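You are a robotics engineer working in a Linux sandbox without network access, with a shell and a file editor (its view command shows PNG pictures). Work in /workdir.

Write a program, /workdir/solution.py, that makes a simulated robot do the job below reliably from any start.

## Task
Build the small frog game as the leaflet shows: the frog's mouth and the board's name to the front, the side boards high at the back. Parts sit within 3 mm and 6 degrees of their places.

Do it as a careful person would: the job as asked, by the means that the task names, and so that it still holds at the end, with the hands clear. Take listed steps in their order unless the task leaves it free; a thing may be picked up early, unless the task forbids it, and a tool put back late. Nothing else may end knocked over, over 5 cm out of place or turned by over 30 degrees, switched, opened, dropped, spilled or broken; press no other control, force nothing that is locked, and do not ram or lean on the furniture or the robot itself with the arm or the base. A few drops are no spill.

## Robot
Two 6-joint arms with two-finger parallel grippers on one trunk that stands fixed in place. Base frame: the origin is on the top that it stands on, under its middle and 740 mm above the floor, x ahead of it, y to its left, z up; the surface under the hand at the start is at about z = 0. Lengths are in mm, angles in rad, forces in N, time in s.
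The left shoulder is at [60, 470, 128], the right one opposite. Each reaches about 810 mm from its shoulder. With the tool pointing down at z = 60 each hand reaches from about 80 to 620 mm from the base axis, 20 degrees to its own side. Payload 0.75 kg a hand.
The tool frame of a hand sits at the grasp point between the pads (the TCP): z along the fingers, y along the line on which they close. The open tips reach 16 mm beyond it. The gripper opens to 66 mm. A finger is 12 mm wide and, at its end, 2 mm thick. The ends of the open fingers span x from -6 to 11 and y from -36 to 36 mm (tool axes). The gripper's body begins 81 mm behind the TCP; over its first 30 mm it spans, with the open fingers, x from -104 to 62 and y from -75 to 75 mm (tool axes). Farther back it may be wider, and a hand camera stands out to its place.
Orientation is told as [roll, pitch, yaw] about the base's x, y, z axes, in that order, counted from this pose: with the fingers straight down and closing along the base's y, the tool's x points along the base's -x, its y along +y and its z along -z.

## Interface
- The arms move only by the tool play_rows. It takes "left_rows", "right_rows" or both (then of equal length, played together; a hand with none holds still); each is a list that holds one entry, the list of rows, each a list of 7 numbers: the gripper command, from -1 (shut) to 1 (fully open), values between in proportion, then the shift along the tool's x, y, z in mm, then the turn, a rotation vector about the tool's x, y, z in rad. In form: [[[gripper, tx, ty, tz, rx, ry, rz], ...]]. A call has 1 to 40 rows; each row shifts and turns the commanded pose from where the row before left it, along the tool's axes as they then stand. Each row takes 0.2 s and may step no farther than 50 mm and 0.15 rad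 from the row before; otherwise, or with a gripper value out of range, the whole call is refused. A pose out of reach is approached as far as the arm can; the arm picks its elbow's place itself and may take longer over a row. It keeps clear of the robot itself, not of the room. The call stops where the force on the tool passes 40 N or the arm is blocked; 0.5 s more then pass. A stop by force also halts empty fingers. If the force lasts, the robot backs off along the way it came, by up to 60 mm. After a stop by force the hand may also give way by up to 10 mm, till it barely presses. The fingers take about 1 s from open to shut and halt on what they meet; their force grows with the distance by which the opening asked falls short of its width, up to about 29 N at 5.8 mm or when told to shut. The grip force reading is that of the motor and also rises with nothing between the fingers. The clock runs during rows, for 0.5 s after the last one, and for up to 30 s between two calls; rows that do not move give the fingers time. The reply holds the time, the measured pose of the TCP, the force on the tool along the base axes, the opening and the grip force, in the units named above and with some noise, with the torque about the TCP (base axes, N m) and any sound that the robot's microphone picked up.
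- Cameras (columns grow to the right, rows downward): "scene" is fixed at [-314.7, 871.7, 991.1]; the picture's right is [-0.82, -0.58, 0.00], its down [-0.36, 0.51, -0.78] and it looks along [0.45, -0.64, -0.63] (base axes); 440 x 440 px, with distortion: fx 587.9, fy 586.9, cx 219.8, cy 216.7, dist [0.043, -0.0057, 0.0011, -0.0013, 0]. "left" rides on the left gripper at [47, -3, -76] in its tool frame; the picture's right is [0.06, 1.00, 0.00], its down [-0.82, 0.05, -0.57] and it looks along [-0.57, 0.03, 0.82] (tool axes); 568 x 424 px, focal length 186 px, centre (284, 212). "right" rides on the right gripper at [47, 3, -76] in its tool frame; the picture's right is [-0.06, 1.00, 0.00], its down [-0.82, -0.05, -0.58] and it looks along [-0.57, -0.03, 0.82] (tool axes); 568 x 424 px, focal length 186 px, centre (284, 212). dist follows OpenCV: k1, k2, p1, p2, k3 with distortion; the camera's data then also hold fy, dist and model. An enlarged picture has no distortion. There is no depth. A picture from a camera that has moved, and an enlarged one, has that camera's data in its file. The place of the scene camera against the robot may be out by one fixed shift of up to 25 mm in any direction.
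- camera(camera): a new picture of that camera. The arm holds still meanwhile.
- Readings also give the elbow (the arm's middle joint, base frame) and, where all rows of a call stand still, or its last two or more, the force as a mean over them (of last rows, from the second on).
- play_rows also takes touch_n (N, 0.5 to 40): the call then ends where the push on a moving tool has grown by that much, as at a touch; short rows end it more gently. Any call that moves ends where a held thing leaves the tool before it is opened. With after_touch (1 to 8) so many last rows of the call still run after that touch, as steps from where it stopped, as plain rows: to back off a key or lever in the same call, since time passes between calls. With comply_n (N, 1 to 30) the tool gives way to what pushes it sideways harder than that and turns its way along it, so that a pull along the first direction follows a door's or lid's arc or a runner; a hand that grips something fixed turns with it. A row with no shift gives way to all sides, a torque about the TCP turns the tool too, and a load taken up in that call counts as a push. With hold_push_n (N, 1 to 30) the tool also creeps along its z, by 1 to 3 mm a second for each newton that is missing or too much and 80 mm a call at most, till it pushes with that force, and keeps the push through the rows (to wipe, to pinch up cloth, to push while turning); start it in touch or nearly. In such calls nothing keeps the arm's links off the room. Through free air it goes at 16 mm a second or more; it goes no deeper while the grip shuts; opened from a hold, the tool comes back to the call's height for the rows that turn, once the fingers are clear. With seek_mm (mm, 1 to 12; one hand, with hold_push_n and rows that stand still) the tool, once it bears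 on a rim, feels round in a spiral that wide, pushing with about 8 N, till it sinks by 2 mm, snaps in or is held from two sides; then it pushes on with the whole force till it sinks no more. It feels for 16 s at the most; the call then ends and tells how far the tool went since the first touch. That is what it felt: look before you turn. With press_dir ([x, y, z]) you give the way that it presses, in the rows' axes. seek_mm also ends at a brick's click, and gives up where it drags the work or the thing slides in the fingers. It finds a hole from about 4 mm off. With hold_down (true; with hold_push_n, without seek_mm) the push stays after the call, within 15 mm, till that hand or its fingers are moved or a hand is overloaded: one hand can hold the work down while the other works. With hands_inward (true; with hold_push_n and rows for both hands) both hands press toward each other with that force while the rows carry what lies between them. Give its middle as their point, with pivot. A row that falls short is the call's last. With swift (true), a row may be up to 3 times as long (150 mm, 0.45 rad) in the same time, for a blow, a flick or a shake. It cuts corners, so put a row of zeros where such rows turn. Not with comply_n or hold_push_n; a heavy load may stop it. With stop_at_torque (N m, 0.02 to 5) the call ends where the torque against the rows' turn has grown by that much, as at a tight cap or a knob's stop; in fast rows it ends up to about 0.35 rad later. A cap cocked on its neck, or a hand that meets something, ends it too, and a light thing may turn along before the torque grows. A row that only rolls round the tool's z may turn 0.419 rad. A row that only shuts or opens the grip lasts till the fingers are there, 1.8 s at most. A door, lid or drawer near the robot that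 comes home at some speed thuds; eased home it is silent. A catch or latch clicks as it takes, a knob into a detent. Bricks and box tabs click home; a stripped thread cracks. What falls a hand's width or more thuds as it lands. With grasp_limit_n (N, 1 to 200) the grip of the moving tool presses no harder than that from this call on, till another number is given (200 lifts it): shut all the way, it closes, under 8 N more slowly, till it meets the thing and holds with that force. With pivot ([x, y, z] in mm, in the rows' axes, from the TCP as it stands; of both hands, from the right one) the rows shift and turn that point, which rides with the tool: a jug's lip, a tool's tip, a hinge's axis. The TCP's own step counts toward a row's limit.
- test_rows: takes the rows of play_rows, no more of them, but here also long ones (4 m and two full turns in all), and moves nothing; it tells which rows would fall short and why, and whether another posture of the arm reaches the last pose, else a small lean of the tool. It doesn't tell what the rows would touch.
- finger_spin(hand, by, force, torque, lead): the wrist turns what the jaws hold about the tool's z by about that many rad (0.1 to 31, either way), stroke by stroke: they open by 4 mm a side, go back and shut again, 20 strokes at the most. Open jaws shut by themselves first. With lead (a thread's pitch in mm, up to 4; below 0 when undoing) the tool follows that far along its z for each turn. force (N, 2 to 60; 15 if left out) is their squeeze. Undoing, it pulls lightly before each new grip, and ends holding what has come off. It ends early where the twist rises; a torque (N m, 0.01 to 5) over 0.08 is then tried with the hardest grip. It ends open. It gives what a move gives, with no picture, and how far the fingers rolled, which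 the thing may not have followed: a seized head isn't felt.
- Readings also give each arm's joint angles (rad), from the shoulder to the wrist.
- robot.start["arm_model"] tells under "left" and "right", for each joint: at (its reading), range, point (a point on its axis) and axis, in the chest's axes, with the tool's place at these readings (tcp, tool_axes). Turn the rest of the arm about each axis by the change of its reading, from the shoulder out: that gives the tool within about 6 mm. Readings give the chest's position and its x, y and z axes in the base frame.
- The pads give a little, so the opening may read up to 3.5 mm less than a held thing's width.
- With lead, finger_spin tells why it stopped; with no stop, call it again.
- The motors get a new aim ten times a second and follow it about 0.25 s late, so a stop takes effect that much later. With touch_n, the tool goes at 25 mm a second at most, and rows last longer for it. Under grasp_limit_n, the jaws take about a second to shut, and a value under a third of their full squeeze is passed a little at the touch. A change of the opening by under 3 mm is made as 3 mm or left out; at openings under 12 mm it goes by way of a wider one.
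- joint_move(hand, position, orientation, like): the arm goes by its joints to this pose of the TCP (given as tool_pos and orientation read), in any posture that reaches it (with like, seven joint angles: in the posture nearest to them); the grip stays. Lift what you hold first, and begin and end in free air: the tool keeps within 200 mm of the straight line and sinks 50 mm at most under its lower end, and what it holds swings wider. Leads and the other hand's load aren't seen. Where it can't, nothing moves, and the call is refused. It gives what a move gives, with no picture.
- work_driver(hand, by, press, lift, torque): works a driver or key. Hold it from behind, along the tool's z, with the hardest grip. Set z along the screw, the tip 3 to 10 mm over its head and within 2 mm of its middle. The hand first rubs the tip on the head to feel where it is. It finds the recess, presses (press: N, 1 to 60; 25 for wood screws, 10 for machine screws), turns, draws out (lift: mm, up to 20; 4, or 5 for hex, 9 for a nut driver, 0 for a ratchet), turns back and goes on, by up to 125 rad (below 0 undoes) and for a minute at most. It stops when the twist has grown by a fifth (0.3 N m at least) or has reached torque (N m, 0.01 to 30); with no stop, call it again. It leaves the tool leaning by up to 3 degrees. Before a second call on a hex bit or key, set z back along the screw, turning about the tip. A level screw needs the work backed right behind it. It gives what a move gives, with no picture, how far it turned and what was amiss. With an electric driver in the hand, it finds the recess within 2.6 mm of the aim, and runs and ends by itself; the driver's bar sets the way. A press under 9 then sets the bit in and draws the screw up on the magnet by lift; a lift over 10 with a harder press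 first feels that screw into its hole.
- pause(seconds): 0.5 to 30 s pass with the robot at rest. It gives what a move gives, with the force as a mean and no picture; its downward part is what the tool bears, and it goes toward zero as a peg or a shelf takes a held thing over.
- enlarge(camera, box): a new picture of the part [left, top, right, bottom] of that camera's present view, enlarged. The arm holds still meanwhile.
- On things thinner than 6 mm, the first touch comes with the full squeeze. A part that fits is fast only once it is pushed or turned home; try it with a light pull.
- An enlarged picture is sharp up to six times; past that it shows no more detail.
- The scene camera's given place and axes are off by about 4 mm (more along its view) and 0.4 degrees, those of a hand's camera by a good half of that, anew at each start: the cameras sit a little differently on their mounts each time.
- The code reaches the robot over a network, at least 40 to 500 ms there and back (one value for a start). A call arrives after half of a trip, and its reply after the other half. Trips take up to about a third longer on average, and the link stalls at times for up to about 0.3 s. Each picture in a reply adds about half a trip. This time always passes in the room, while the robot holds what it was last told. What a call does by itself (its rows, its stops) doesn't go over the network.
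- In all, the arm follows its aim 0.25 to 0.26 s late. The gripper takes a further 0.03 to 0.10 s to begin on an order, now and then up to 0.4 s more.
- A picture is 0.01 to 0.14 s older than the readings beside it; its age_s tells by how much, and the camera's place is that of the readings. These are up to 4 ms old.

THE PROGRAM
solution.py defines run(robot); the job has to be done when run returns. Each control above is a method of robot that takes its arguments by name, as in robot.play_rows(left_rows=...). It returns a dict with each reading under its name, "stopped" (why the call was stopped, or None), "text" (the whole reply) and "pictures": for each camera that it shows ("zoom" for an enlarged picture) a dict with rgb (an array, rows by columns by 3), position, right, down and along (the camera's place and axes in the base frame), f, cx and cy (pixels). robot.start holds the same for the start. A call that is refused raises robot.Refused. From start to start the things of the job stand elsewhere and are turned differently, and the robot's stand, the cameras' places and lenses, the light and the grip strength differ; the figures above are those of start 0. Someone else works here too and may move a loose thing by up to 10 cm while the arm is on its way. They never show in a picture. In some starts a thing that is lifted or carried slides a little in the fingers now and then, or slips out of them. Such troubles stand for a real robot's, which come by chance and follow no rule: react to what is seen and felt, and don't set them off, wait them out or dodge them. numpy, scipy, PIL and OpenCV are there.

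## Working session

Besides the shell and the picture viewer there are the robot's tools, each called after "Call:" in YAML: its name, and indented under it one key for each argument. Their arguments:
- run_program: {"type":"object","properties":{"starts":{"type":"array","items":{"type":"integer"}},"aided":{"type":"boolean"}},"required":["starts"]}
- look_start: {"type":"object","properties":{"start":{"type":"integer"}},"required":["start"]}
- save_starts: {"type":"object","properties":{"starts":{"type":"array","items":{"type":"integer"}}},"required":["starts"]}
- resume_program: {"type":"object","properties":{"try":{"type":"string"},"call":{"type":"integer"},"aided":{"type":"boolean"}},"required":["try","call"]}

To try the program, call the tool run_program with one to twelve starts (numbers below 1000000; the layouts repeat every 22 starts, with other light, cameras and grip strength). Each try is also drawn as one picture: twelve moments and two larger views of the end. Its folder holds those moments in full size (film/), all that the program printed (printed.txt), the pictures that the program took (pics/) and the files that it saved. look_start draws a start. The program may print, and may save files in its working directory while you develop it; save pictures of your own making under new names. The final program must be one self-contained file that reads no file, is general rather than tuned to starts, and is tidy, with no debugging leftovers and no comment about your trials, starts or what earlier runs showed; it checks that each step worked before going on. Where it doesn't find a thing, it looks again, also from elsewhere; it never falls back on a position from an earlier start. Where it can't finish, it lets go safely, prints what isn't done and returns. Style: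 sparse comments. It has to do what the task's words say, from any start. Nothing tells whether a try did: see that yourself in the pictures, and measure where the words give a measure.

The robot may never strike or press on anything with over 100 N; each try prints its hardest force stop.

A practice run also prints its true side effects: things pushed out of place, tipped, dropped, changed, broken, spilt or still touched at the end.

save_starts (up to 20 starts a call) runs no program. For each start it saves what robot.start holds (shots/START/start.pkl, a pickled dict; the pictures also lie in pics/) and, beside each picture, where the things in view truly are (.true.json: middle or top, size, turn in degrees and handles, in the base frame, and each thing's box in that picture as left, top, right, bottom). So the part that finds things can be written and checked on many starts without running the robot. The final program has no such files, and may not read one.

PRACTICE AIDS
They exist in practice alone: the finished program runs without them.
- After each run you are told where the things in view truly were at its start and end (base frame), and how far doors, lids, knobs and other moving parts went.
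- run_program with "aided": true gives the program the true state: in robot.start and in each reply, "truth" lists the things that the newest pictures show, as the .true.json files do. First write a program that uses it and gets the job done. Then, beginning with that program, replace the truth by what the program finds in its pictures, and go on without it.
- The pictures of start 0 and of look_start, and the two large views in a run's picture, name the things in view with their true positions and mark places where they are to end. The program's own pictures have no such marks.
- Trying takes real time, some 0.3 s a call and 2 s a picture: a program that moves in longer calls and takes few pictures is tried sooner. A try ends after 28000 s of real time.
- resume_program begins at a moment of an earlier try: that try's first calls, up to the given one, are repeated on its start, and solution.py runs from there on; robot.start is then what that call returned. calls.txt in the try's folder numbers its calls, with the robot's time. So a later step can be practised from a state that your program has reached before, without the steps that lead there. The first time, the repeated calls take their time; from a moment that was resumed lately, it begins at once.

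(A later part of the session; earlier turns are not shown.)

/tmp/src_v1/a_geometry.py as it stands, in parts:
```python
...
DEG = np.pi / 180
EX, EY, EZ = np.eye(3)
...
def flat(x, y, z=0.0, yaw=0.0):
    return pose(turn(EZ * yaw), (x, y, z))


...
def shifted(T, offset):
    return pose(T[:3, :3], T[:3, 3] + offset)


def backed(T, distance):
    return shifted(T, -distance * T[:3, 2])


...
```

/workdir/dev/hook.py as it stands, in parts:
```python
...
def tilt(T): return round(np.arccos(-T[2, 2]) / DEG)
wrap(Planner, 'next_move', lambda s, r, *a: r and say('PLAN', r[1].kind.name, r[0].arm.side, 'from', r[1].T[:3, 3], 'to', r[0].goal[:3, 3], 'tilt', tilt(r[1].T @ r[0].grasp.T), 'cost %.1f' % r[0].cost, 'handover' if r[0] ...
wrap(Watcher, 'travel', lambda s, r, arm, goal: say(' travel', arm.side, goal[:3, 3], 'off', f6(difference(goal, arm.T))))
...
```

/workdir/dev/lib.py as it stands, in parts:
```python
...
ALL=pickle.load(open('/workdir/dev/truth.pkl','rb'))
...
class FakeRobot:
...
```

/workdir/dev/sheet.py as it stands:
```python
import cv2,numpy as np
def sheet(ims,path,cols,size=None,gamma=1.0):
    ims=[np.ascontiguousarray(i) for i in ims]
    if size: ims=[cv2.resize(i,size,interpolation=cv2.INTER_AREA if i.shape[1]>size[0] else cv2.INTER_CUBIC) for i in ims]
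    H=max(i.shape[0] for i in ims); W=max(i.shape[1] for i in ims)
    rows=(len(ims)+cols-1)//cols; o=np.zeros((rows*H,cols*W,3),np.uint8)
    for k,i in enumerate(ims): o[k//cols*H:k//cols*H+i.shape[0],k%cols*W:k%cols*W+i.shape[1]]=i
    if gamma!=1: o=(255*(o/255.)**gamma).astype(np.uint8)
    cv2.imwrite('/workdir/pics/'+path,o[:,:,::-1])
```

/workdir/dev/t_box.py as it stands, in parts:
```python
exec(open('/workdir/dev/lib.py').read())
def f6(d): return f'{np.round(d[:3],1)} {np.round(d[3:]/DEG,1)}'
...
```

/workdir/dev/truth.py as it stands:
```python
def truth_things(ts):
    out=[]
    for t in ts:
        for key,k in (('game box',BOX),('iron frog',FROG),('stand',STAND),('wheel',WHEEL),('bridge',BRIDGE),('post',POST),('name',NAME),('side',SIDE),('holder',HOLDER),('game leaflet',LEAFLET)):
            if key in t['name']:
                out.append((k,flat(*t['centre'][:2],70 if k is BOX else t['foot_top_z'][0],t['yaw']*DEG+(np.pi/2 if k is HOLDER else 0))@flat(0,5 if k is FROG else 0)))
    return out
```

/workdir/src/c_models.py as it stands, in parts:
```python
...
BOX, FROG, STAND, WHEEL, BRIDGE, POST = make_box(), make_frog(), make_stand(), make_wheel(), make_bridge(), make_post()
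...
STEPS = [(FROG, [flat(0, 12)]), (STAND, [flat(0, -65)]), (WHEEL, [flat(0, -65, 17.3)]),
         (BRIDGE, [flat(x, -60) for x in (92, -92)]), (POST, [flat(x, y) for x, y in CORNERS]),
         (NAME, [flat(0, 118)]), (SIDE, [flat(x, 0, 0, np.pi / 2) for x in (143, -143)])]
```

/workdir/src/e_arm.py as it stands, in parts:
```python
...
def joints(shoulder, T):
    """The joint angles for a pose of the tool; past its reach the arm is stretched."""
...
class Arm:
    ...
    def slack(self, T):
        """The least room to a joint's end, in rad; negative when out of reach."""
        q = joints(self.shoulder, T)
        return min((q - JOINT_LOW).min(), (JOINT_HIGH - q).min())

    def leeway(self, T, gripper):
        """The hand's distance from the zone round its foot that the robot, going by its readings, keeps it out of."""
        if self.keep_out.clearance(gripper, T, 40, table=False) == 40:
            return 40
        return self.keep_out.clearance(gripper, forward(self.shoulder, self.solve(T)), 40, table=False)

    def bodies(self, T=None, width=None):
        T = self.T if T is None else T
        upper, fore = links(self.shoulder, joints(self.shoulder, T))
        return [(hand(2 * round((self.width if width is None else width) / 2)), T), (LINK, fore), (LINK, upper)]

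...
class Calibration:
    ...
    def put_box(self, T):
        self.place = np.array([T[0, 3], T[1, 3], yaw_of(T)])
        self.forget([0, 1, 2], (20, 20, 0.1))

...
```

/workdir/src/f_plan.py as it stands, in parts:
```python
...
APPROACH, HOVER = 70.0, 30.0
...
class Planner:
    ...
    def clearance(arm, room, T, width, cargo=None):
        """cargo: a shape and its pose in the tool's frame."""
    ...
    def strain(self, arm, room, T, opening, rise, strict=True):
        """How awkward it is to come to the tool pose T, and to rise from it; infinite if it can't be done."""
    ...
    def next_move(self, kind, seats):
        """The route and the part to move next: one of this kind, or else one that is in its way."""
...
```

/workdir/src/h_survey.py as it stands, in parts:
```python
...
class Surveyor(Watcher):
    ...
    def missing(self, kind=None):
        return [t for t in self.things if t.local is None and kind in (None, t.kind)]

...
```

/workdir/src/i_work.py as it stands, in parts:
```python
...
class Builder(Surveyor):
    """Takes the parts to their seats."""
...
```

```bash
cd /workdir && cat src/g_sight.py src/h_survey.py
```

```text
# ---------------------------------------------------------------- sighting

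STANDING = spread(30, 30, 1.5, 0.012, 0.012, 0.3)
SLOTTED = spread(3, 10, 1.5, 0.012, 0.012, 0.05)
FALLEN = spread(30, 30, 4, 0.15, 0.15, 0.3)
SEATED = spread(4, 4, 5, 0.08, 0.08, 0.1)
GROOVED = spread(1, 1, 2, 0.01, 0.03, 0.01)
HELD = spread(8, 1.5, 8, 0.025, 0.12, 0.025)
UNTURNED = spread(8, 1.5, 8, 0.025, 0.005, 0.025)
TWISTED = spread(8, 8, 8, 0.15, 0.15, 0.05)
HALF_TURN = flat(0, 0, 0, np.pi)


def resting(T):
    """The doubt about a part that rests at T, in its own axes."""
    into = adjoint(pose(T[:3, :3].T))
    return into @ (STANDING if lean_of(T) < 0.03 else FALLEN) @ into.T


def right_way_up(views, kind, fit, others, margin):
    """A post looks much the same turned end over end; takes that pose if it fits better by the margin."""
    if kind is not POST:
        return fit
    T = fit.T @ pivoted(np.eye(4), turn(EY * np.pi), kind.shape.middle)
    other = refine(views, kind.shape, T, resting(T), others, (3, 2, 2), T)
    return other if other.share > fit.share + margin else fit


def shows_face(view, T):
    return abs(unit(apply(inverse(T), view.T[:3, 3]) - (0, 0, 50))[1]) > 0.17


def lettered(view, T, others):
    """The name board's pose, turned round if need be so that the lettering is on its -y face; None if unseen."""
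    eye = apply(inverse(T), view.T[:3, 3])
    face = apply(T, block(np.linspace(-80, 80, 33), [3 * np.sign(eye[1])], np.linspace(52, 74, 12)))
    seen = view.sees(face, others).reshape(33, 12)
    redness = sample(view.hues, view.project(face).reshape(33, 12, 2))[..., 1]
    strokes = np.abs(np.diff(redness, axis=0))[seen[1:] & seen[:-1]]
    if len(strokes) < 180 or not shows_face(view, T):
        return None
    gold = np.percentile(strokes, 70) > -0.17 * np.percentile(redness[seen], 20)
    return T if gold == (eye[1] < 0) else T @ HALF_TURN


class Watcher(Planner):
    """Moves the cameras about and measures the poses of things that are roughly known."""

    def travel(self, arm, goal):
        if arm.adrift:
            arm.anchor()
        arm.follow(self.path(arm, goal))
        self.box.leave(arm)
        if np.linalg.norm(difference(arm.T, goal)[:3]) > 25:
            raise Unreachable(f"the {arm.side} arm fell short")

    def visit(self, arm, goal):
        """Goes to a viewpoint if there is one and a way to it."""
        try:
            if goal is not None:
                self.travel(arm, goal)
        except Unreachable:
            return False
        return goal is not None

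    def rest(self, arm):
        if np.linalg.norm(difference(arm.T, arm.home)[:3]) > 30:
            self.travel(arm, arm.home)

    def blockers(self, subject, arm, margin=0):
        """What may hide the subject from this arm's camera, or from any other, with the margin to give it."""
        things = [(t.kind.bulk, t.T, margin + (t.kind not in (BOX, HOLDER))) for t in self.known(subject)]
        for each in self.arms:
            things += [each.in_view()] if each is arm else [(shape, T, margin + 3) for shape, T in each.bodies()]
        return things + [(shape, T, margin + 3) for shape, T in self.fixed]

    def sight_box(self, arm):
        """Measures the box against the arm; returns the picture, or None if the box isn't where it was."""
        view, doubt, T = arm.look(), self.box.doubt(arm), self.box.T
        sigma = np.sqrt(np.diag(doubt))
        guesses = [T]
        if sigma[3:].max() > 0.012:
            guesses = [pivoted(shifted(T, dz * EZ), turn(view.T[:3, 2] * a), view.T[:3, 3])
                       for a in (0, 0.04, -0.04, 0.08, -0.08) for dz in (0, 8, -8)]
        others = self.blockers(next(t for t in self.things if t.kind is BOX), arm)
        fit = search([view], BOX.shape, guesses, 9 * doubt + spread(2, 2, 2, 0.015, 0.015, 0.015), [others],
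                     min(8 + 3 * sigma[:3].max(), 65), keep=4 if len(guesses) == 1 else 8, grain=1.5)
        if fit.share < (0.55 if fit.count > 30 else 0.85) or fit.count < 12:
            return None
        seen = inverse(view.T) @ fit.T
        if not self.box.update(arm, seen, fit.cov):
            self.box.put_box(T)
            if not self.box.update(arm, seen, fit.cov):
                return None
        return View(view.rgb, view.f, view.centre, arm.T @ arm.lens())

    def sight(self, arms, part, rounds, reach):
        """The best fit from these rounds of guesses, each with its doubt; a good one ends the search."""
        shape, best = part.kind.shape, Fit(part.T)
        views = [arm.look_at(apply(part.T, shape.corners), reach + 12).of_kind(part.kind) for arm in arms]
        others = [self.blockers(part, arm) for arm in arms]
        for guesses, doubt in rounds:
            fit = search(views, shape, guesses, doubt, others, reach, keep=4 if len(guesses) < 9 else 9)
            best = max(best, fit, key=lambda f: f.merit)
            if best.share > {BRIDGE: 0.85, NAME: 0.8, SIDE: 0.8}.get(part.kind, 0.68):
                break
        if best.count < 20 or views[0].fill(part.kind, best.T, others[0]) < 0.15:
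            return Fit(part.T)
        if part.kind is NAME and best.share > 0.6 and (T := lettered(views[0], best.T, others[0])) is not None:
            best.T = T
        return right_way_up(views, part.kind, best, others, 0.08)

    def sight_standing(self, arm, part):
        """Measures a part before it's taken. A board shows only its edge then, which tells little but its side."""
        T, slotted = part.T, part.kind in BOARDS and not part.fallen
        turns = [(0, 0.03, -0.03) * 3] if slotted else [(0, 0.12, -0.12), (0.25, -0.25, 0.4, -0.4)]
        rounds = [([pivoted(T, turn(EZ * a), apply(T, part.kind.shape.middle)) for a in each],
                   SLOTTED if slotted else resting(T)) for each in turns]
        fit = self.sight([arm], part, rounds, 10 if slotted else 16)
        seen = fit.share > {SIDE: 0.7, NAME: 0.5}.get(part.kind, 0.55)
        if seen:
            part.put(fit.T, part.carrier)
        return seen

    def sight_held(self, watcher, part):
        """Measures the part in the hand; it may have slid between the fingers, or turned about their line."""
        holder, board = part.carrier, part.kind in BOARDS
        pitch = np.clip(4 / part.kind.shape.radius, 0.03, 0.1)
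        turns = sorted(pitch * np.arange(-int(0.85 / pitch), int(0.85 / pitch) + 1), key=abs)
        down = holder.T[:3, :3] @ unit(holder.T[2, :3] * (-1, 0, -1))
        rounds = [[shifted(holder.T @ pose(turn(EY * a)) @ part.local, down * slide) for slide in slides for a in turns]
                  for slides in ((0,), (10, 20, 30, -10))]
        rounds += [[T @ HALF_TURN for T in rounds[0]]] if part.kind is SIDE else []
        into = adjoint(inverse(part.local))
        rounds = [(guesses, into @ HELD @ into.T) for guesses in rounds]
        if part.kind is BRIDGE:
            # Its arch looks much the same when turned, so a turn has to show clearly.
            rounds.insert(0, ([part.T], into @ UNTURNED @ into.T))
        if not board:
            middle = apply(part.T, part.kind.shape.middle)
            rounds.append(([shifted(pivoted(part.T, holder.T[:3, :3] @ turn((roll, a, 0)) @ holder.T[:3, :3].T, middle),
                                    down * slide)
                            for slide in (0, 10) for a in (0, 0.25, -0.25) for roll in (0.2, -0.2, 0.45, -0.45, 0.7, -0.7)],
                           into @ TWISTED @ into.T))
        fit = self.sight(list(dict.fromkeys([watcher, holder])), part, rounds, 25 if board else 18)
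        seen = fit.share > (0.6 if board else 0.5)
        if seen:
            part.put(fit.T, holder)
        return seen

    def tipped(self, watcher, board):
        """Tells whether an end of the held board has caught on something and stayed behind."""
        before = board.local
        if self.sight_held(watcher, board) and abs(board.T[2, 0]) > 0.1:
            return True
        board.local = before
        return False

    def face(self, arm, board):
        """Takes the arm's camera to where it sees a board's face, from above the box if it can."""
        T = board.T
        inward = T[:3, 1] * np.sign(T[:3, 1] @ (self.box.T - T)[:3, 3])

        def wish(R):
            across = R @ AIM @ inward
            return 6 * abs(abs(across) - 0.8) + 0.5 * (across > 0) + 3 * (1 - abs(R[:, 1] @ T[:3, 0]))

        goal = self.viewpoint(arm, apply(T, (0, 0, 25)), 270, wish, board)
        if goal is None:
            raise Trouble("no view of the board")
        self.travel(arm, goal)

    def calibrate(self, arm):
        """Sights the box from several sides and with the hand rolled, to learn the arm's errors."""
        side, sightings = np.sign(arm.shoulder[1]), []
        for roll, tilt, distance in ((0.9, 0, 250), (2.2, 0.2, 200), (-0.5, 0.35, 200), (1.2, 0.6, 230)):
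            outward = unit((self.box.T[:3, 3] - arm.shoulder) * (1, 1, 0))
            wish = turn(np.cross(outward, EZ) * tilt) @ turn(-EZ * side * roll) @ DOWN
            target = self.box.T[:3, 3] - 30 * outward
            goal = self.viewpoint(arm, target + 2 * EZ, distance,
                                  lambda R: 3 - np.trace(wish.T @ R) + 4 * max((R @ arm.mount[:3, 2])[2] + 0.7, 0))
            if self.visit(arm, goal) and (view := self.sight_box(arm)):
                sightings.append((view, self.blockers(None, arm)))
        self.rest(arm)
        if len(sightings) < 2:
            raise Trouble(f"the {arm.side} camera doesn't make out the box")
        return sightings

# ------------------------------------------------------------------ survey

SPOTS = block(range(-120, 700, 60), range(-540, 541, 60), (20,))
TILE = [142, 0, 426, 212]
LOW_THINGS = Shape([block((-100, 900), (-700, 700), (0, 125))], spacing=200)
FAR_THINGS = Shape([block((520, 900), (-330, 330), (0, 280))], spacing=200)


def sweep(view, others, kind, xs, ys, z, yaws, doubt):
    guesses = [flat(x, y, z, yaw) for x in xs for y in ys for yaw in yaws]
    return search([view], kind.shape, guesses, doubt, [others], 36, keep=12, grain=3)


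class Surveyor(Watcher):
    """Finds things whose places aren't known."""

    def __init__(self, robot):
        super().__init__(robot)
        self.lost, self.vain_scans, self.falls, self.hints = None, 0, False, []

    def lose(self, part):
        """Forgets where a part is, and with a board the others that share its holder."""
        self.lost, self.falls, self.hints = part.T[:3, 3], True, []
        for each in [part] + [t for t in self.loose() if t.kind in BOARDS and part.kind in BOARDS]:
            each.local = each.carrier = each.seat = None

    def floor(self, points):
        """The height of what lies under these points: the box's top or the table."""
        return BOX_TOP * (np.abs(apply(inverse(self.box.T), points)[..., :2]) < (160, 135)).all(axis=-1)

    def missing(self, kind=None):
        return [t for t in self.things if t.local is None and kind in (None, t.kind)]

    def overlook(self, arm, target, distance, wish, subject=None):
        if self.load(arm):
            return False
        partner = self.partner(arm)
        if np.linalg.norm((partner.T[:3, 3] - target)[:2]) < 400:
            self.rest(partner)
        return self.visit(arm, self.viewpoint(arm, np.array(target, float), distance, wish, subject))

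    def find_box(self):
        for x, arm in itertools.product((260, 380, 180), self.arms):
            if self.overlook(arm, (x, 0, 90), 340, lambda R: 3 * (1 + R[2, 2]) + R[0, 0]):
                view, others, doubt = arm.look(), [arm.in_view()], spread(60, 60, 15, 0.05, 0.05, 0.2)
                T = sweep(view, others, BOX, range(160, 461, 60), range(-120, 181, 60), BOX_TOP,
                          np.arange(48) * np.pi / 24, doubt).T
                fit = search([view], BOX.shape, [T, T @ HALF_TURN], doubt, [others], 15, grain=1.5)
                if fit.share > 0.6 and fit.count > 250:
                    self.box.put_box(fit.T)
                    if self.sight_box(arm):
                        return
        raise Trouble("the box isn't found")

    def find_leaflet(self, sightings):
        """Fits it to all pictures at once, as the lines of its print may pass for its edges in a single one."""
        doubt, hiding = spread(60, 60, 1, 0.003, 0.003, 0.2), [others for _, others in sightings]
        rough = [view.coarse(np.array([600, 0, 100]), 3) for view, _ in sightings]

        def best(guesses):
            return max((refine(rough, LEAFLET.shape, T, doubt, hiding, (8, 6, 4, 3, 2), T) for T in guesses),
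                       key=lambda f: f.merit)

        fit = best(sweep(view, others, LEAFLET, range(520, 761, 60), range(-120, 241, 60), 0,
                         np.arange(-120, -59, 7.5) * DEG, doubt).T for view, others in sightings)
        fit = best(fit.T @ flat(x, y) for x in (0, 25, -25) for y in (0, 25, -25))
        if fit.share > 0.46:
            self.things.append(Thing(LEAFLET, fit.T))
            self.unseen.pop()
        return fit.share > 0.46

    def survey(self):
        self.unseen = [(LOW_THINGS, np.eye(4)), (FAR_THINGS, np.eye(4))]
        for arm in self.arms:
            self.rest(arm)
        self.find_box()
        sightings = [sighting for arm in self.arms for sighting in self.calibrate(arm)]
        found = self.find_leaflet(sightings)
        for y, arm in itertools.product((0, 120, -120), self.arms):
            if not found and self.overlook(arm, (560, y, 130), 300, lambda R: 6 * (1 - R @ AIM @ (0.75, 0, -0.66))):
                sightings.append((arm.look(), self.blockers(None, arm)))
                found = self.find_leaflet(sightings)
        self.lost = self.box.T[:3, 3]

    def patches(self, view, others, tint, size):
        """The pixels round which this tint gathers where no known thing is, the strongest first."""
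        box = self.box.T
        cover = view.silhouette(MARKS, box)
        for shape, T, _ in others:
            outline = cv2.dilate(view.silhouette(shape, T), np.ones((9, 9)))
            cover |= (outline & ~cv2.erode(view.silhouette(BOX.shape, box), np.ones((7, 7))) if shape is BOX.bulk
                      else outline)
        like = cv2.resize(view.likeness(tint) * (cover == 0), None, fx=0.25, fy=0.25, interpolation=cv2.INTER_AREA)
        like = cv2.GaussianBlur(like, (0, 0), size * view.f / view.T[2, 3] / 4, borderType=cv2.BORDER_CONSTANT)
        peaks = np.argwhere((like >= cv2.dilate(like, np.ones((7, 7)))) & (like > 0.14))
        return [p[::-1] * 4 + 1.5 for p in sorted(peaks, key=lambda p: -like[tuple(p)])[:8]]

    def identify(self, view, others, kind, pixel):
        """The best fit of a part round this pixel, on the box's top or on the table."""
        fits, board = [], kind in BOARDS
        for rest in kind.rests if self.falls or self.vain_scans else kind.rests[:1]:
            upright, middle = lean_of(rest) < 0.3, apply(rest, kind.shape.middle)
            floor = self.floor(view.onto(pixel, BOX_TOP + middle[2])) or 6 * (board and upright)
            x, y, _ = view.onto(pixel, floor + middle[2])
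            if not (-190 < x < 760 and abs(y) < 580):
                continue
            yaws = np.arange(0, 360 / (kind.turns if upright else 1), 7.5 if board else 15) * DEG
            centred = shifted(rest, -middle * (1, 1, 0))
            guesses = [flat(x, y, floor, yaw) @ shifted(centred, dx * kind.shape.radius * EX)
                       for yaw in yaws for dx in ((0, 0.5, -0.5) if kind.shape.radius > 50 else (0,))]
            fits.append(search([view.of_kind(kind)], kind.shape, guesses, resting(rest), [others],
                               40 if board else 20, keep=15 if board else 8, grain=1.5 if board else 0.7))
            if not upright and not board and fits[-1].share > 0.3:
                x, y, _ = apply(fits[-1].T, kind.shape.middle)
                level = flat(x, y, floor, yaw_of(fits[-1].T @ inverse(rest))) @ centred
                fits.append(search([view], kind.shape, [level], resting(rest), [others], 25))
        fit = max(fits, key=lambda f: f.merit, default=Fit(np.eye(4)))
        return right_way_up([view], kind, fit, [others], 0) if lean_of(fit.T) > 0.3 else fit

    def admit(self, view, others, kind, fit):
        """Takes a fit for a missing part if it's in full view, in a free place, and good or seen from two sides."""
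        T, holders, fill = fit.T, [t for t in self.things if t.kind is HOLDER], view.fill(kind, fit.T, others)
        upper = kind.bulk.skin[apply(T, kind.bulk.skin)[:, 2] >= apply(T, kind.shape.middle)[2]]
        confirmed = any(k is kind and not near(eye, view.T, 40, np.pi)
                        and near(T @ flat(0, 0, 0, 2 * np.pi * n / k.turns), F, 9, 0.25)
                        for k, F, eye in self.hints for n in range(k.turns))
        self.hints.append((kind, T, view.T))
        if (not self.missing(kind) or fit.share < (0.8 if kind in BOARDS else 0.62) or fit.count < 100 or fill < 0.25
                or not (confirmed or fit.share > 0.74 and fit.share * fill > (0.45 if kind is NAME else 0.55)
                        and lean_of(T) < 0.3)
                or view.sees(apply(T, upper), others).mean() < 0.85):
            return False
        for other in self.known(*holders):
            gap = Room([(other.kind.bulk, other.T)]).clearance(kind.shape, T, table=False)
            if gap < (0 if kind in BOARDS and other.kind in BOARDS else -4):
                return False
        T = lettered(view, T, others) if kind is NAME else T
        if T is None or kind is SIDE and not shows_face(view, T):
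            return False
        self.missing(kind)[0].put(T, self.box if apply(T, kind.shape.middle)[2] > BOX_TOP else None)
        if kind in BOARDS and lean_of(T) < 0.3 and T[2, 3] < 20:
            self.things.append(Thing(HOLDER, flat(T[0, 3], T[1, 3], 0, yaw_of(T))))
        return True

    def discover(self, arm, view):
        """Finds the missing parts in a picture; returns the poses of what is worth a closer look."""
        for part in self.loose():
            if part.carrier not in self.arms:
                others = self.blockers(part, arm)
                if (view.sees(apply(part.T, part.kind.bulk.skin), others).mean() > 0.7
                        and view.fill(part.kind, part.T, others) < 0.15):
                    part.local = part.carrier = None
        leads = []
        for kinds in ([SIDE], [FROG, NAME], [POST, WHEEL], [STAND, BRIDGE]):
            tried = []
            while any(self.missing(kind) for kind in kinds):
                others = self.blockers(None, arm)
                fresh = [p for p in self.patches(view, others, kinds[0].tint, 14)
                         if all(np.linalg.norm(p - q) > 18 for q in tried)]
                if not fresh or len(tried) > 10:
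                    break
                tried.append(fresh[0])
                fits = [(self.identify(view, others, kind, fresh[0]), kind) for kind in kinds
                        if kind is not NAME or self.missing(NAME)]
                fit, kind = max(fits, key=lambda f: f[0].merit * view.fill(f[1], f[0].T, others) ** 0.5)
                if not self.admit(view, others, kind, fit) and fit.count > 40 and (
                        fit.share * view.fill(kind, fit.T, others)
                        > (0.18 if self.vain_scans or fit.count > 180 else 0.27)):
                    leads.append((fit.merit, kind, fit.T))
        return leads

    def close_look(self, kind, T, slant, subject=None):
        """Takes a camera over a part, tilted about the part's x; returns the arm, or None."""
        target = apply(T, kind.shape.middle)
        along = unit(T[:3, 0] * (1, 1, 0)) if abs(T[2, 0]) < 0.9 else EX
        sight = turn(along * np.copysign(1, along[0]) * slant) @ -EZ

        def wish(R):
            return 12 * (1 - R @ AIM @ sight) + 3 * (kind in BOARDS) * (1 - abs(R[:, 1] @ along))

        for arm in sorted(self.arms, key=lambda arm: np.linalg.norm(target - arm.shoulder)):
            if self.overlook(arm, target, 280 if kind in BOARDS else 200, wish, subject):
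                return arm
        return None

    def scan(self):
        """Looks over the table, outward from where something was lost, till nothing is missing."""
        sight = unit(np.array([(0, 0, -1), (0.3, 0.15, -1), (-0.2, -0.3, -1)][self.vain_scans % 3]))
        todo = SPOTS[np.argsort(np.linalg.norm((SPOTS - self.lost)[:, :2], axis=1))]
        todo = todo[Room(self.fixed + [(t.kind.bulk, t.T) for t in self.known() if t.kind is LEAFLET]).distance(todo) > 15]
        todo[:, 2] += self.floor(todo)
        leads, followed = [], []

        def visits(kind, T):
            return sum(k is kind and near(T, F, 35, np.pi) for k, F in followed)

        while self.missing():
            leads = [(merit, kind, T) for merit, kind, T in leads if self.missing(kind) and visits(kind, T) < 2
                     and not any(near(T, t.T, 22, np.pi) for t in self.known() if t.kind.tint)]
            if leads and len(followed) < 20:
                leads.sort(key=lambda lead: lead[0])
                _, kind, T = leads.pop()
                arm = self.close_look(kind, T, 0.35 * (-1) ** (visits(kind, T) + self.vain_scans))
                followed.append((kind, T))
            elif len(todo):
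                spot, todo = todo[0], todo[1:]
                arm = self.nearest(spot)
                arm = arm if self.overlook(arm, spot, 300, lambda R: 6 * (1 - R @ AIM @ sight)) else None
            else:
                self.lost, self.vain_scans = None, self.vain_scans + 1
                raise Trouble("not found: " + ", ".join(t.kind.name for t in self.missing()))
            if arm:
                view = arm.look(TILE)
                leads += self.discover(arm, view)
                todo = todo[~view.sees(todo, self.blockers(None, arm, 4), border=40)]
        self.lost, self.vain_scans = None, 0
```

Call:
save_starts:
  starts: [20,21,42,43,64,65]

```text
shots/20: start.pkl, pics/000_scene.true.json, pics/000_right.true.json, pics/000_left.true.json
shots/21: start.pkl, pics/000_scene.true.json, pics/000_right.true.json, pics/000_left.true.json
shots/42: start.pkl, pics/000_scene.true.json, pics/000_right.true.json, pics/000_left.true.json
shots/43: start.pkl, pics/000_scene.true.json, pics/000_right.true.json, pics/000_left.true.json
shots/64: start.pkl, pics/000_scene.true.json, pics/000_right.true.json, pics/000_left.true.json
shots/65: start.pkl, pics/000_scene.true.json, pics/000_right.true.json, pics/000_left.true.json
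```

```bash
cd /workdir && cat dev/dry.py && cat > /tmp/p21.py <<'P'
exec(open('/workdir/dev/lib.py').read())
R=FakeRobot(21); W=Builder(R)
W.box.put_box(flat(361,-49,70,-91*DEG))
def put(kind,x,y,yaw,z=0):
    t=W.missing(kind)[0]; t.put(flat(x,y,z,yaw*DEG)); return t
for p in ((151,-183,-80),(227,-404,141),(441,-340,179),(419,-275,53)): put(POST,*p)
for kind,seats in STEPS[:3]:
    t=W.missing(kind)[0]; t.put(W.box.T@seats[0],W.box); t.seat=seats[0]
t=W.missing(BRIDGE)[0]; t.put(W.box.T@STEPS[3][1][1],W.box); t.seat=STEPS[3][1][1]
print(t.T[:3,3])
b=put(BRIDGE,201,-511,157)
arm=W.arms[1]; print(arm.shoulder)
room=W.room(b)
for g in BRIDGE.grasps:
    T=b.T@g.T
    poses=[T,shifted(T,30*EZ),backed(T,APPROACH),backed(T,APPROACH/2)]
    gr=arm.bodies(T,g.opening)[0][0]
    print(g.firm,'w',g.width,'z',np.round(T[:3,2],2),'cost %.1f'%g.cost,'slack',np.round([arm.slack(P) for P in poses[:3]],2),'clear',np.round([W.clearance(arm,room,P,g.opening) for P in poses],0),'leeway %.0f'%arm.leeway(T,gr),'strain %.1f'%W.strain(arm,room,T,g.opening,30,False), np.round(joints(arm.shoulder,T),2))
print(W.next_move(BRIDGE,[STEPS[3][1][0]]))
P
python /tmp/p21.py
```

```text
import sys; sys.path.insert(0,'/workdir/dev')
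from lib import *
def world(s,things=None):
    W=Watcher(FakeRobot(s)); W.things=[]
    for k,T in things or truth_things(ALL[s]):
        if k is BOX: W.box.put_box(T); W.things.append(Thing(k,T,W.box))
        else: W.things.append(Thing(k,T))
    for a in W.arms: a.read=a.home
    return W
def tilt(T): return round(np.arccos(-T[2,2])/DEG)
def dry(W):
    out=[]
    def go(a,T):
        try: p=W.path(a,T); n=len(p)
        except Trouble as e: out.append('NOPATH'); n=0
        a.read=T; return n
    for kind,seats in STEPS:
        seats=list(seats)
        while seats:
            try: r,t=W.next_move(kind,seats)
            except Trouble: out.append(f'NOROUTE {kind.name}'); break
            a=r.arm; o=W.partner(a)
            if o.read is not o.home: go(o,o.home)
            T=t.T@r.grasp.T; a.opening=a.width=r.grasp.opening; go(a,backed(T,APPROACH)); a.read=T; t.put(t.T,a); t.grasp=r.grasp; a.opening=0; a.width=r.grasp.width; a.read=shifted(T,30*EZ)
            txt=f'{kind.name[:2]}{a.side[0].upper()}{tilt(T)}'+'*'*(not r.grasp.firm)
            if r.taker:
                go(a,r.goal@r.grasp.T); b=r.taker.arm; b.opening=b.width=30; B=r.goal@r.taker.grasp.T; go(b,backed(B,APPROACH)); b.read=B; t.put(t.T,b); b.opening=0;b.width=6; a.opening=a.width=30; a.read=backed(a.read,APPROACH); go(a,a.home)
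                txt+=f'[{r.grasp.T[0,3]:.0f}]>H{tilt(B)}[{r.taker.grasp.T[0,3]:.0f}]({r.cost:.0f})'; a=b; r=W.onward(t,seats,[Route(0,b,r.taker.grasp)],False)
            T=r.goal@r.grasp.T; go(a,shifted(T,((kind.depth if r.seat is not None else 0)+HOVER)*EZ))
            if kind in BOARDS:
                n=t.T[:3,1]; o=W.partner(a); W.travel=go
                try: W.face(o,t); txt+=f' w{np.arccos(abs(o.read[:3,:3]@AIM@n))/DEG:.0f}/{np.arccos(abs(o.read[:3,1]@t.T[:3,0]))/DEG:.0f}'
                except Trouble: txt+=' NOVIEW'
            a.read=T; t.put(r.goal,W.box); a.opening=a.width=r.grasp.width+12; a.read=backed(T,APPROACH)
            if r.seat is not None: t.seat=r.seat; seats=[s for s in seats if s is not r.seat]
            out.append(txt+('~' if r.seat is None else '')+f'({r.cost:.0f})')
    return out
if __name__=='__main__':
    for s in map(int,sys.argv[1:]):
        t0=time.time(); print(s,' '.join(dry(world(s))),f'{time.time()-t0:.0f}s',flush=True)
[302.61  44.03  70.  ]
[  60.2 -469.9  128.3]
True w 18 z [ 0.  0. -1.] cost 0.0 slack [-0.07 -0.07 -0.07] clear [-22. -21. -12. -16.] leeway 2 strain inf [-0.28 -0.47  2.75  0.    0.87 -3.02]
True w 18 z [ 0.24 -0.1  -0.97] cost 0.2 slack [0.04 0.03 0.06] clear [-40. -41. -29. -44.] leeway -10 strain inf [-0.22 -0.71  2.9  -0.07  0.7  -2.91]
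True w 18 z [-0.24  0.1  -0.97] cost 0.2 slack [-0.12 -0.12 -0.12] clear [-23. -23. -30. -27.] leeway 18 strain inf [-0.31 -0.25  2.61  0.03  1.05 -3.07]
True w 18 z [ 0.43 -0.18 -0.88] cost 0.9 slack [-0.03  0.05  0.12] clear [-36. -35. -40. -38.] leeway -26 strain inf [-0.07 -0.94  3.03 -0.28  0.6  -2.62]
True w 18 z [-0.43  0.18 -0.88] cost 0.9 slack [-0.14 -0.14 -0.14] clear [-31. -31. -44. -38.] leeway 19 strain inf [-0.33 -0.06  2.49  0.04  1.21 -3.09]
True w 18 z [ 0.59 -0.25 -0.77] cost 1.8 slack [-0.15 -0.06  0.03] clear [ -41.  -40. -103.  -39.] leeway -41 strain inf [ 0.44 -1.15  3.15 -0.75  0.78 -1.85]
True w 18 z [-0.59  0.25 -0.77] cost 1.8 slack [-0.15 -0.15 -0.15] clear [-38. -38. -55. -46.] leeway 15 strain inf [-0.34  0.1   2.38  0.04  1.35 -3.1 ]
True w 18 z [ 0.  0. -1.] cost 0.0 slack [0.26 0.33 0.43] clear [-14. -14. -14. -14.] leeway 2 strain inf [-0.29 -0.45  2.74  0.    0.86  0.12]
True w 18 z [-0.24  0.1  -0.97] cost 0.2 slack [0.41 0.46 0.59] clear [-25. -25. -32. -29.] leeway 16 strain inf [-0.32 -0.23  2.59  0.03  1.04  0.07]
True w 18 z [ 0.24 -0.1  -0.97] cost 0.2 slack [0.11 0.19 0.26] clear [-10.  -6.  -5.  -2.] leeway -10 strain inf [-0.22 -0.69  2.89 -0.07  0.69  0.23]
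True w 18 z [-0.43  0.18 -0.88] cost 0.9 slack [0.53 0.56 0.67] clear [-33. -33. -46. -40.] leeway 18 strain inf [-0.33 -0.04  2.47  0.04  1.2   0.05]
True w 18 z [ 0.43 -0.18 -0.88] cost 0.9 slack [-0.02  0.07  0.13] clear [-20.  -4. -33. -20.] leeway -20 strain inf [-0.09 -0.91  3.02 -0.26  0.58  0.49]
True w 18 z [-0.59  0.25 -0.77] cost 1.8 slack [0.63 0.65 0.54] clear [-39. -39. -57. -48.] leeway 13 strain inf [-0.34  0.12  2.37  0.04  1.34  0.04]
True w 18 z [ 0.59 -0.25 -0.77] cost 1.8 slack [-0.14 -0.05  0.04] clear [-34. -30. -99. -36.] leeway -34 strain inf [ 0.33 -1.13  3.14 -0.72  0.71  1.19]
True w 18 z [ 0.  0. -1.] cost 2.0 slack [-0.07 -0.07 -0.07] clear [-22. -13. -12. -12.] leeway 5 strain inf [-0.28 -0.5   2.73  0.    0.91 -3.02]
True w 18 z [ 0.24 -0.1  -0.97] cost 2.2 slack [0.04 0.02 0.06] clear [-40. -41. -23. -43.] leeway -9 strain inf [-0.22 -0.75  2.88 -0.07  0.75 -2.91]
True w 18 z [-0.24  0.1  -0.97] cost 2.2 slack [-0.12 -0.11 -0.12] clear [-23. -23. -30. -27.] leeway 18 strain inf [-0.31 -0.28  2.59  0.03  1.09 -3.07]
True w 18 z [ 0.43 -0.18 -0.88] cost 2.9 slack [-0.01  0.08  0.15] clear [-40. -39. -37. -39.] leeway -18 strain inf [-0.07 -0.98  3.01 -0.25  0.66 -2.64]
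True w 18 z [-0.43  0.18 -0.88] cost 2.9 slack [-0.14 -0.13 -0.14] clear [-31. -31. -44. -38.] leeway 18 strain inf [-0.33 -0.09  2.48  0.04  1.24 -3.09]
True w 18 z [ 0.59 -0.25 -0.77] cost 3.8 slack [-0.13 -0.03  0.05] clear [ -39.  -39. -104.  -38.] leeway -39 strain inf [ 0.44 -1.2   3.13 -0.7   0.84 -1.92]
True w 18 z [-0.59  0.25 -0.77] cost 3.8 slack [-0.15 -0.15 -0.15] clear [-38. -38. -55. -46.] leeway 17 strain inf [-0.34  0.08  2.38  0.04  1.38 -3.1 ]
True w 18 z [ 0.  0. -1.] cost 2.0 slack [0.28 0.35 0.45] clear [-14. -14. -14. -14.] leeway 4 strain inf [-0.29 -0.48  2.72  0.    0.9   0.12]
True w 18 z [-0.24  0.1  -0.97] cost 2.2 slack [0.42 0.47 0.61] clear [-25. -25. -32. -29.] leeway 17 strain inf [-0.32 -0.26  2.58  0.03  1.08  0.07]
True w 18 z [ 0.24 -0.1  -0.97] cost 2.2 slack [0.13 0.21 0.29] clear [-8. -6. -6. -2.] leeway -8 strain inf [-0.22 -0.72  2.87 -0.07  0.74  0.22]
True w 18 z [-0.43  0.18 -0.88] cost 2.9 slack [0.54 0.58 0.64] clear [-33. -33. -46. -40.] leeway 16 strain inf [-0.33 -0.07  2.46  0.04  1.23  0.05]
True w 18 z [ 0.43 -0.18 -0.88] cost 2.9 slack [0.   0.09 0.16] clear [-16.  -4. -30. -20.] leeway -16 strain inf [-0.09 -0.95  3.   -0.24  0.64  0.47]
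True w 18 z [-0.59  0.25 -0.77] cost 3.8 slack [0.63 0.64 0.51] clear [-39. -39. -57. -48.] leeway 15 strain inf [-0.34  0.1   2.37  0.04  1.38  0.04]
True w 18 z [ 0.59 -0.25 -0.77] cost 3.8 slack [-0.12 -0.02  0.06] clear [ -30.  -29. -100.  -30.] leeway -26 strain inf [ 0.33 -1.18  3.12 -0.67  0.77  1.12]
False w 41 z [ 0.  0. -1.] cost 4.0 slack [0.26 0.32 0.42] clear [-33. -33. -33. -33.] leeway -15 strain inf [-0.3  -0.47  2.74  0.    0.87  1.67]
False w 41 z [ 0.1   0.24 -0.97] cost 4.2 slack [0.26 0.32 0.42] clear [-36. -36. -41. -41.] leeway -15 strain inf [-0.67 -0.42  2.74  0.32  0.91  1.09]
False w 41 z [-0.1  -0.24 -0.97] cost 4.2 slack [0.29 0.35 0.46] clear [-20. -20.  -3. -12.] leeway -12 strain inf [ 0.04 -0.38  2.71 -0.29  0.95  2.2 ]
False w 41 z [ 0.18  0.43 -0.88] cost 4.9 slack [0.28 0.33 0.45] clear [-43. -43. -72. -58.] leeway -17 strain inf [-0.92 -0.28  2.72  0.5   1.02  0.71]
False w 41 z [-0.18 -0.43 -0.88] cost 4.9 slack [0.34 0.38 0.46] clear [-11.  -6.   7.  -3.] leeway -11 strain inf [ 0.26 -0.23  2.66 -0.44  1.06  2.52]
False w 41 z [ 0.25  0.59 -0.77] cost 5.8 slack [0.32 0.35 0.49] clear [-59. -59. -72. -71.] leeway -18 strain inf [-1.09 -0.1   2.68  0.58  1.12  0.47]
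False w 41 z [-0.25 -0.59 -0.77] cost 5.8 slack [0.24 0.31 0.28] clear [-10.  -5.  11.   0.] leeway -10 strain inf [ 0.4  -0.05  2.61 -0.5   1.18  2.71]
False w 41 z [ 0.  0. -1.] cost 4.0 slack [0.26 0.32 0.42] clear [-15.  -6.   2.  -6.] leeway -15 strain inf [-0.27 -0.47  2.74  0.    0.87 -1.44]
False w 41 z [-0.1  -0.24 -0.97] cost 4.2 slack [0.29 0.35 0.46] clear [-13.  -6.   4.  -5.] leeway -13 strain inf [ 0.07 -0.37  2.71 -0.29  0.94 -0.91]
False w 41 z [ 0.1   0.24 -0.97] cost 4.2 slack [0.25 0.32 0.42] clear [-30. -30. -41. -38.] leeway -15 strain inf [-0.64 -0.43  2.75  0.32  0.91 -2.02]
False w 41 z [-0.18 -0.43 -0.88] cost 4.9 slack [0.34 0.39 0.51] clear [-12.  -6.   7.  -3.] leeway -12 strain inf [ 0.28 -0.21  2.66 -0.43  1.06 -0.6 ]
False w 41 z [ 0.18  0.43 -0.88] cost 4.9 slack [0.28 0.33 0.44] clear [-41. -41. -69. -54.] leeway -17 strain inf [-0.9  -0.29  2.72  0.5   1.02 -2.41]
False w 41 z [-0.25 -0.59 -0.77] cost 5.8 slack [0.4  0.43 0.58] clear [-11.  -5.  10.   1.] leeway -10 strain inf [ 0.41 -0.03  2.6  -0.5   1.17 -0.42]
False w 41 z [ 0.25  0.59 -0.77] cost 5.8 slack [0.3  0.35 0.34] clear [-55. -55. -72. -72.] leeway -18 strain inf [-1.08 -0.12  2.69  0.59  1.13 -2.65]
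False w 18 z [ 0.  0. -1.] cost 4.0 slack [-0.06 -0.06 -0.06] clear [-39. -20.  -5. -17.] leeway -8 strain inf [-0.27 -0.57  2.79  0.    0.92 -3.01]
False w 18 z [ 0.24 -0.1  -0.97] cost 4.2 slack [0.06 0.08 0.14] clear [-35. -40. -35. -40.] leeway -18 strain inf [-0.16 -0.87  2.94 -0.08  0.82 -2.86]
False w 18 z [-0.24  0.1  -0.97] cost 4.2 slack [-0.11 -0.11 -0.11] clear [-17. -17. -24. -21.] leeway 3 strain inf [-0.31 -0.32  2.65  0.03  1.07 -3.06]
False w 18 z [ 0.43 -0.18 -0.88] cost 4.9 slack [-0.06  0.04  0.13] clear [-40. -37. -37. -36.] leeway -27 strain inf [ 0.16 -1.16  3.06 -0.34  0.85 -2.41]
False w 18 z [-0.43  0.18 -0.88] cost 4.9 slack [-0.14 -0.13 -0.14] clear [-26. -26. -39. -32.] leeway 6 strain inf [-0.32 -0.11  2.53  0.04  1.21 -3.09]
False w 18 z [ 0.59 -0.25 -0.77] cost 5.8 slack [-0.15 -0.06  0.06] clear [-41. -40. -85. -99.] leeway -41 strain inf [ 1.63 -1.22  3.15 -0.61  1.57 -1.  ]
False w 18 z [-0.59  0.25 -0.77] cost 5.8 slack [-0.15 -0.15 -0.15] clear [-33. -33. -50. -42.] leeway 5 strain inf [-0.34  0.07  2.43  0.04  1.35 -3.1 ]
False w 18 z [ 0.  0. -1.] cost 4.0 slack [0.22 0.29 0.4 ] clear [-9. -7. -7. -7.] leeway -9 strain inf [-0.27 -0.55  2.78  0.    0.91  0.13]
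False w 18 z [-0.24  0.1  -0.97] cost 4.2 slack [0.36 0.42 0.55] clear [-19. -19. -26. -23.] leeway 3 strain inf [-0.31 -0.3   2.64  0.03  1.06  0.08]
False w 18 z [ 0.24 -0.1  -0.97] cost 4.2 slack [0.08 0.16 0.25] clear [-18.  -9. -14. -18.] leeway -18 strain inf [-0.18 -0.84  2.92 -0.08  0.8   0.27]
False w 18 z [-0.43  0.18 -0.88] cost 4.9 slack [0.48 0.52 0.66] clear [-28. -28. -41. -34.] leeway 5 strain inf [-0.33 -0.09  2.52  0.04  1.2   0.05]
False w 18 z [ 0.43 -0.18 -0.88] cost 4.9 slack [-0.05  0.05  0.14] clear [-30. -26. -40. -37.] leeway -26 strain inf [ 0.09 -1.13  3.05 -0.31  0.81  0.66]
False w 18 z [-0.59  0.25 -0.77] cost 5.8 slack [0.58 0.61 0.55] clear [-34. -34. -52. -43.] leeway 4 strain inf [-0.34  0.09  2.42  0.04  1.34  0.04]
False w 18 z [ 0.59 -0.25 -0.77] cost 5.8 slack [-0.14 -0.05  0.07] clear [ -35.  -32.  -88. -101.] leeway -35 strain inf [ 1.43 -1.26  3.14 -0.67  1.5   1.97]
False w 18 z [ 0.  0. -1.] cost 4.0 slack [-0.09 -0.09 -0.09] clear [-19. -19. -19. -19.] leeway 19 strain inf [-0.3  -0.41  2.69  0.    0.86 -3.04]
False w 18 z [ 0.24 -0.1  -0.97] cost 4.2 slack [ 0.01 -0.    0.02] clear [-34. -30. -17. -36.] leeway 2 strain inf [-0.24 -0.64  2.86 -0.07  0.67 -2.94]
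False w 18 z [-0.24  0.1  -0.97] cost 4.2 slack [-0.13 -0.12 -0.12] clear [-31. -31. -38. -35.] leeway 38 strain inf [-0.32 -0.19  2.53  0.02  1.06 -3.08]
False w 18 z [ 0.43 -0.18 -0.88] cost 4.9 slack [-0.    0.08  0.14] clear [-34. -39. -39. -36.] leeway -23 strain inf [-0.14 -0.84  3.   -0.25  0.52 -2.69]
False w 18 z [-0.43  0.18 -0.88] cost 4.9 slack [-0.14 -0.14 -0.14] clear [-40. -40. -53. -47.] leeway 38 strain inf [-0.34 -0.01  2.41  0.03  1.23 -3.09]
False w 18 z [ 0.59 -0.25 -0.77] cost 5.8 slack [-0.13 -0.04  0.03] clear [-41. -39. -55. -40.] leeway -41 strain inf [ 0.16 -1.02  3.13 -0.74  0.53 -2.03]
False w 18 z [-0.59  0.25 -0.77] cost 5.8 slack [-0.15 -0.15 -0.15] clear [-47. -47. -64. -56.] leeway 37 strain inf [-0.34  0.15  2.29  0.04  1.39 -3.1 ]
False w 18 z [ 0.  0. -1.] cost 4.0 slack [0.32 0.38 0.48] clear [-21. -21. -21. -21.] leeway 20 strain inf [-0.3  -0.39  2.68  0.    0.86  0.1 ]
False w 18 z [-0.24  0.1  -0.97] cost 4.2 slack [0.48 0.53 0.66] clear [-33. -33. -40. -37.] leeway 35 strain inf [-0.32 -0.17  2.52  0.02  1.06  0.06]
False w 18 z [ 0.24 -0.1  -0.97] cost 4.2 slack [0.16 0.23 0.3 ] clear [-12. -12.  -5.  -9.] leeway 3 strain inf [-0.25 -0.62  2.84 -0.06  0.66  0.2 ]
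False w 18 z [-0.43  0.18 -0.88] cost 4.9 slack [0.61 0.64 0.64] clear [-42. -42. -55. -48.] leeway 35 strain inf [-0.34  0.01  2.39  0.03  1.23  0.05]
False w 18 z [ 0.43 -0.18 -0.88] cost 4.9 slack [0.02 0.1  0.15] clear [-11.  -4. -23.  -7.] leeway -11 strain inf [-0.15 -0.82  2.98 -0.24  0.51  0.43]
False w 18 z [-0.59  0.25 -0.77] cost 5.8 slack [0.72 0.64 0.51] clear [-48. -48. -66. -57.] leeway 34 strain inf [-0.34  0.17  2.28  0.04  1.38  0.04]
False w 18 z [ 0.59 -0.25 -0.77] cost 5.8 slack [-0.12 -0.03  0.03] clear [-32. -23. -40. -26.] leeway -32 strain inf [ 0.1  -1.    3.12 -0.7   0.5   1.04]
None
```

```bash
cd /workdir; python - <<'P'
exec(open('/workdir/dev/lib.py').read())
ys=[];rs=[]
for s,ts in sorted(ALL.items()):
    th=truth_things(ts)
    p=[(k.name,T[:2,3]) for k,T in th if k.tint]
    a=min(p,key=lambda e:e[1][1]); b=min(p,key=lambda e:np.hypot(*(e[1]-(60,-470)))); c=max(p,key=lambda e:e[1][1])
    print(s,a[0],a[1],'| nearest shoulder',b[0],b[1],round(np.hypot(*(b[1]-(60,-470)))),'| max y',c)
P
```

```text
0 mill stand [ 467. -374.] | nearest shoulder bridge [ 165. -360.] 152 | max y ('name board', array([311., 398.]))
1 post [ 347. -492.] | nearest shoulder bridge [ 187. -422.] 136 | max y ('name board', array([280., 364.]))
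2 mill stand [ 334. -423.] | nearest shoulder paddle wheel [ 172. -361.] 156 | max y ('name board', array([299., 413.]))
3 paddle wheel [ 248. -453.] | nearest shoulder bridge [ 174. -384.] 143 | max y ('name board', array([235., 356.]))
4 paddle wheel [ 531. -455.] | nearest shoulder bridge [ 215. -444.] 157 | max y ('name board', array([392., 355.]))
5 mill stand [ 266. -455.] | nearest shoulder paddle wheel [ 162. -347.] 160 | max y ('name board', array([182., 316.]))
6 bridge [ 348. -458.] | nearest shoulder paddle wheel [ 140. -281.] 205 | max y ('name board', array([335., 354.]))
7 post [ 345. -472.] | nearest shoulder bridge [  67. -239.] 231 | max y ('name board', array([277., 363.]))
8 post [ 464. -480.] | nearest shoulder bridge [ 221. -412.] 171 | max y ('name board', array([300., 350.]))
9 post [ 473. -461.] | nearest shoulder post [ 220. -390.] 179 | max y ('name board', array([373., 344.]))
10 bridge [ 239. -486.] | nearest shoulder bridge [ 239. -486.] 180 | max y ('name board', array([337., 341.]))
11 bridge [ 312. -420.] | nearest shoulder post [ 118. -315.] 165 | max y ('name board', array([296., 353.]))
12 post [ 197. -476.] | nearest shoulder post [ 197. -476.] 137 | max y ('name board', array([248., 358.]))
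13 bridge [ 234. -413.] | nearest shoulder bridge [ 234. -413.] 183 | max y ('name board', array([365., 352.]))
14 post [ 356. -422.] | nearest shoulder mill stand [ 256. -410.] 205 | max y ('name board', array([361., 398.]))
15 post [ 188. -452.] | nearest shoulder post [ 188. -452.] 129 | max y ('name board', array([268., 275.]))
16 bridge [ 320. -347.] | nearest shoulder bridge [ 115. -267.] 210 | max y ('name board', array([350., 393.]))
17 paddle wheel [ 369. -460.] | nearest shoulder post [ 226. -309.] 231 | max y ('name board', array([345., 360.]))
18 mill stand [ 225. -414.] | nearest shoulder mill stand [ 225. -414.] 174 | max y ('name board', array([341., 334.]))
19 post [ 284. -354.] | nearest shoulder bridge [ 166. -252.] 242 | max y ('name board', array([387., 370.]))
```

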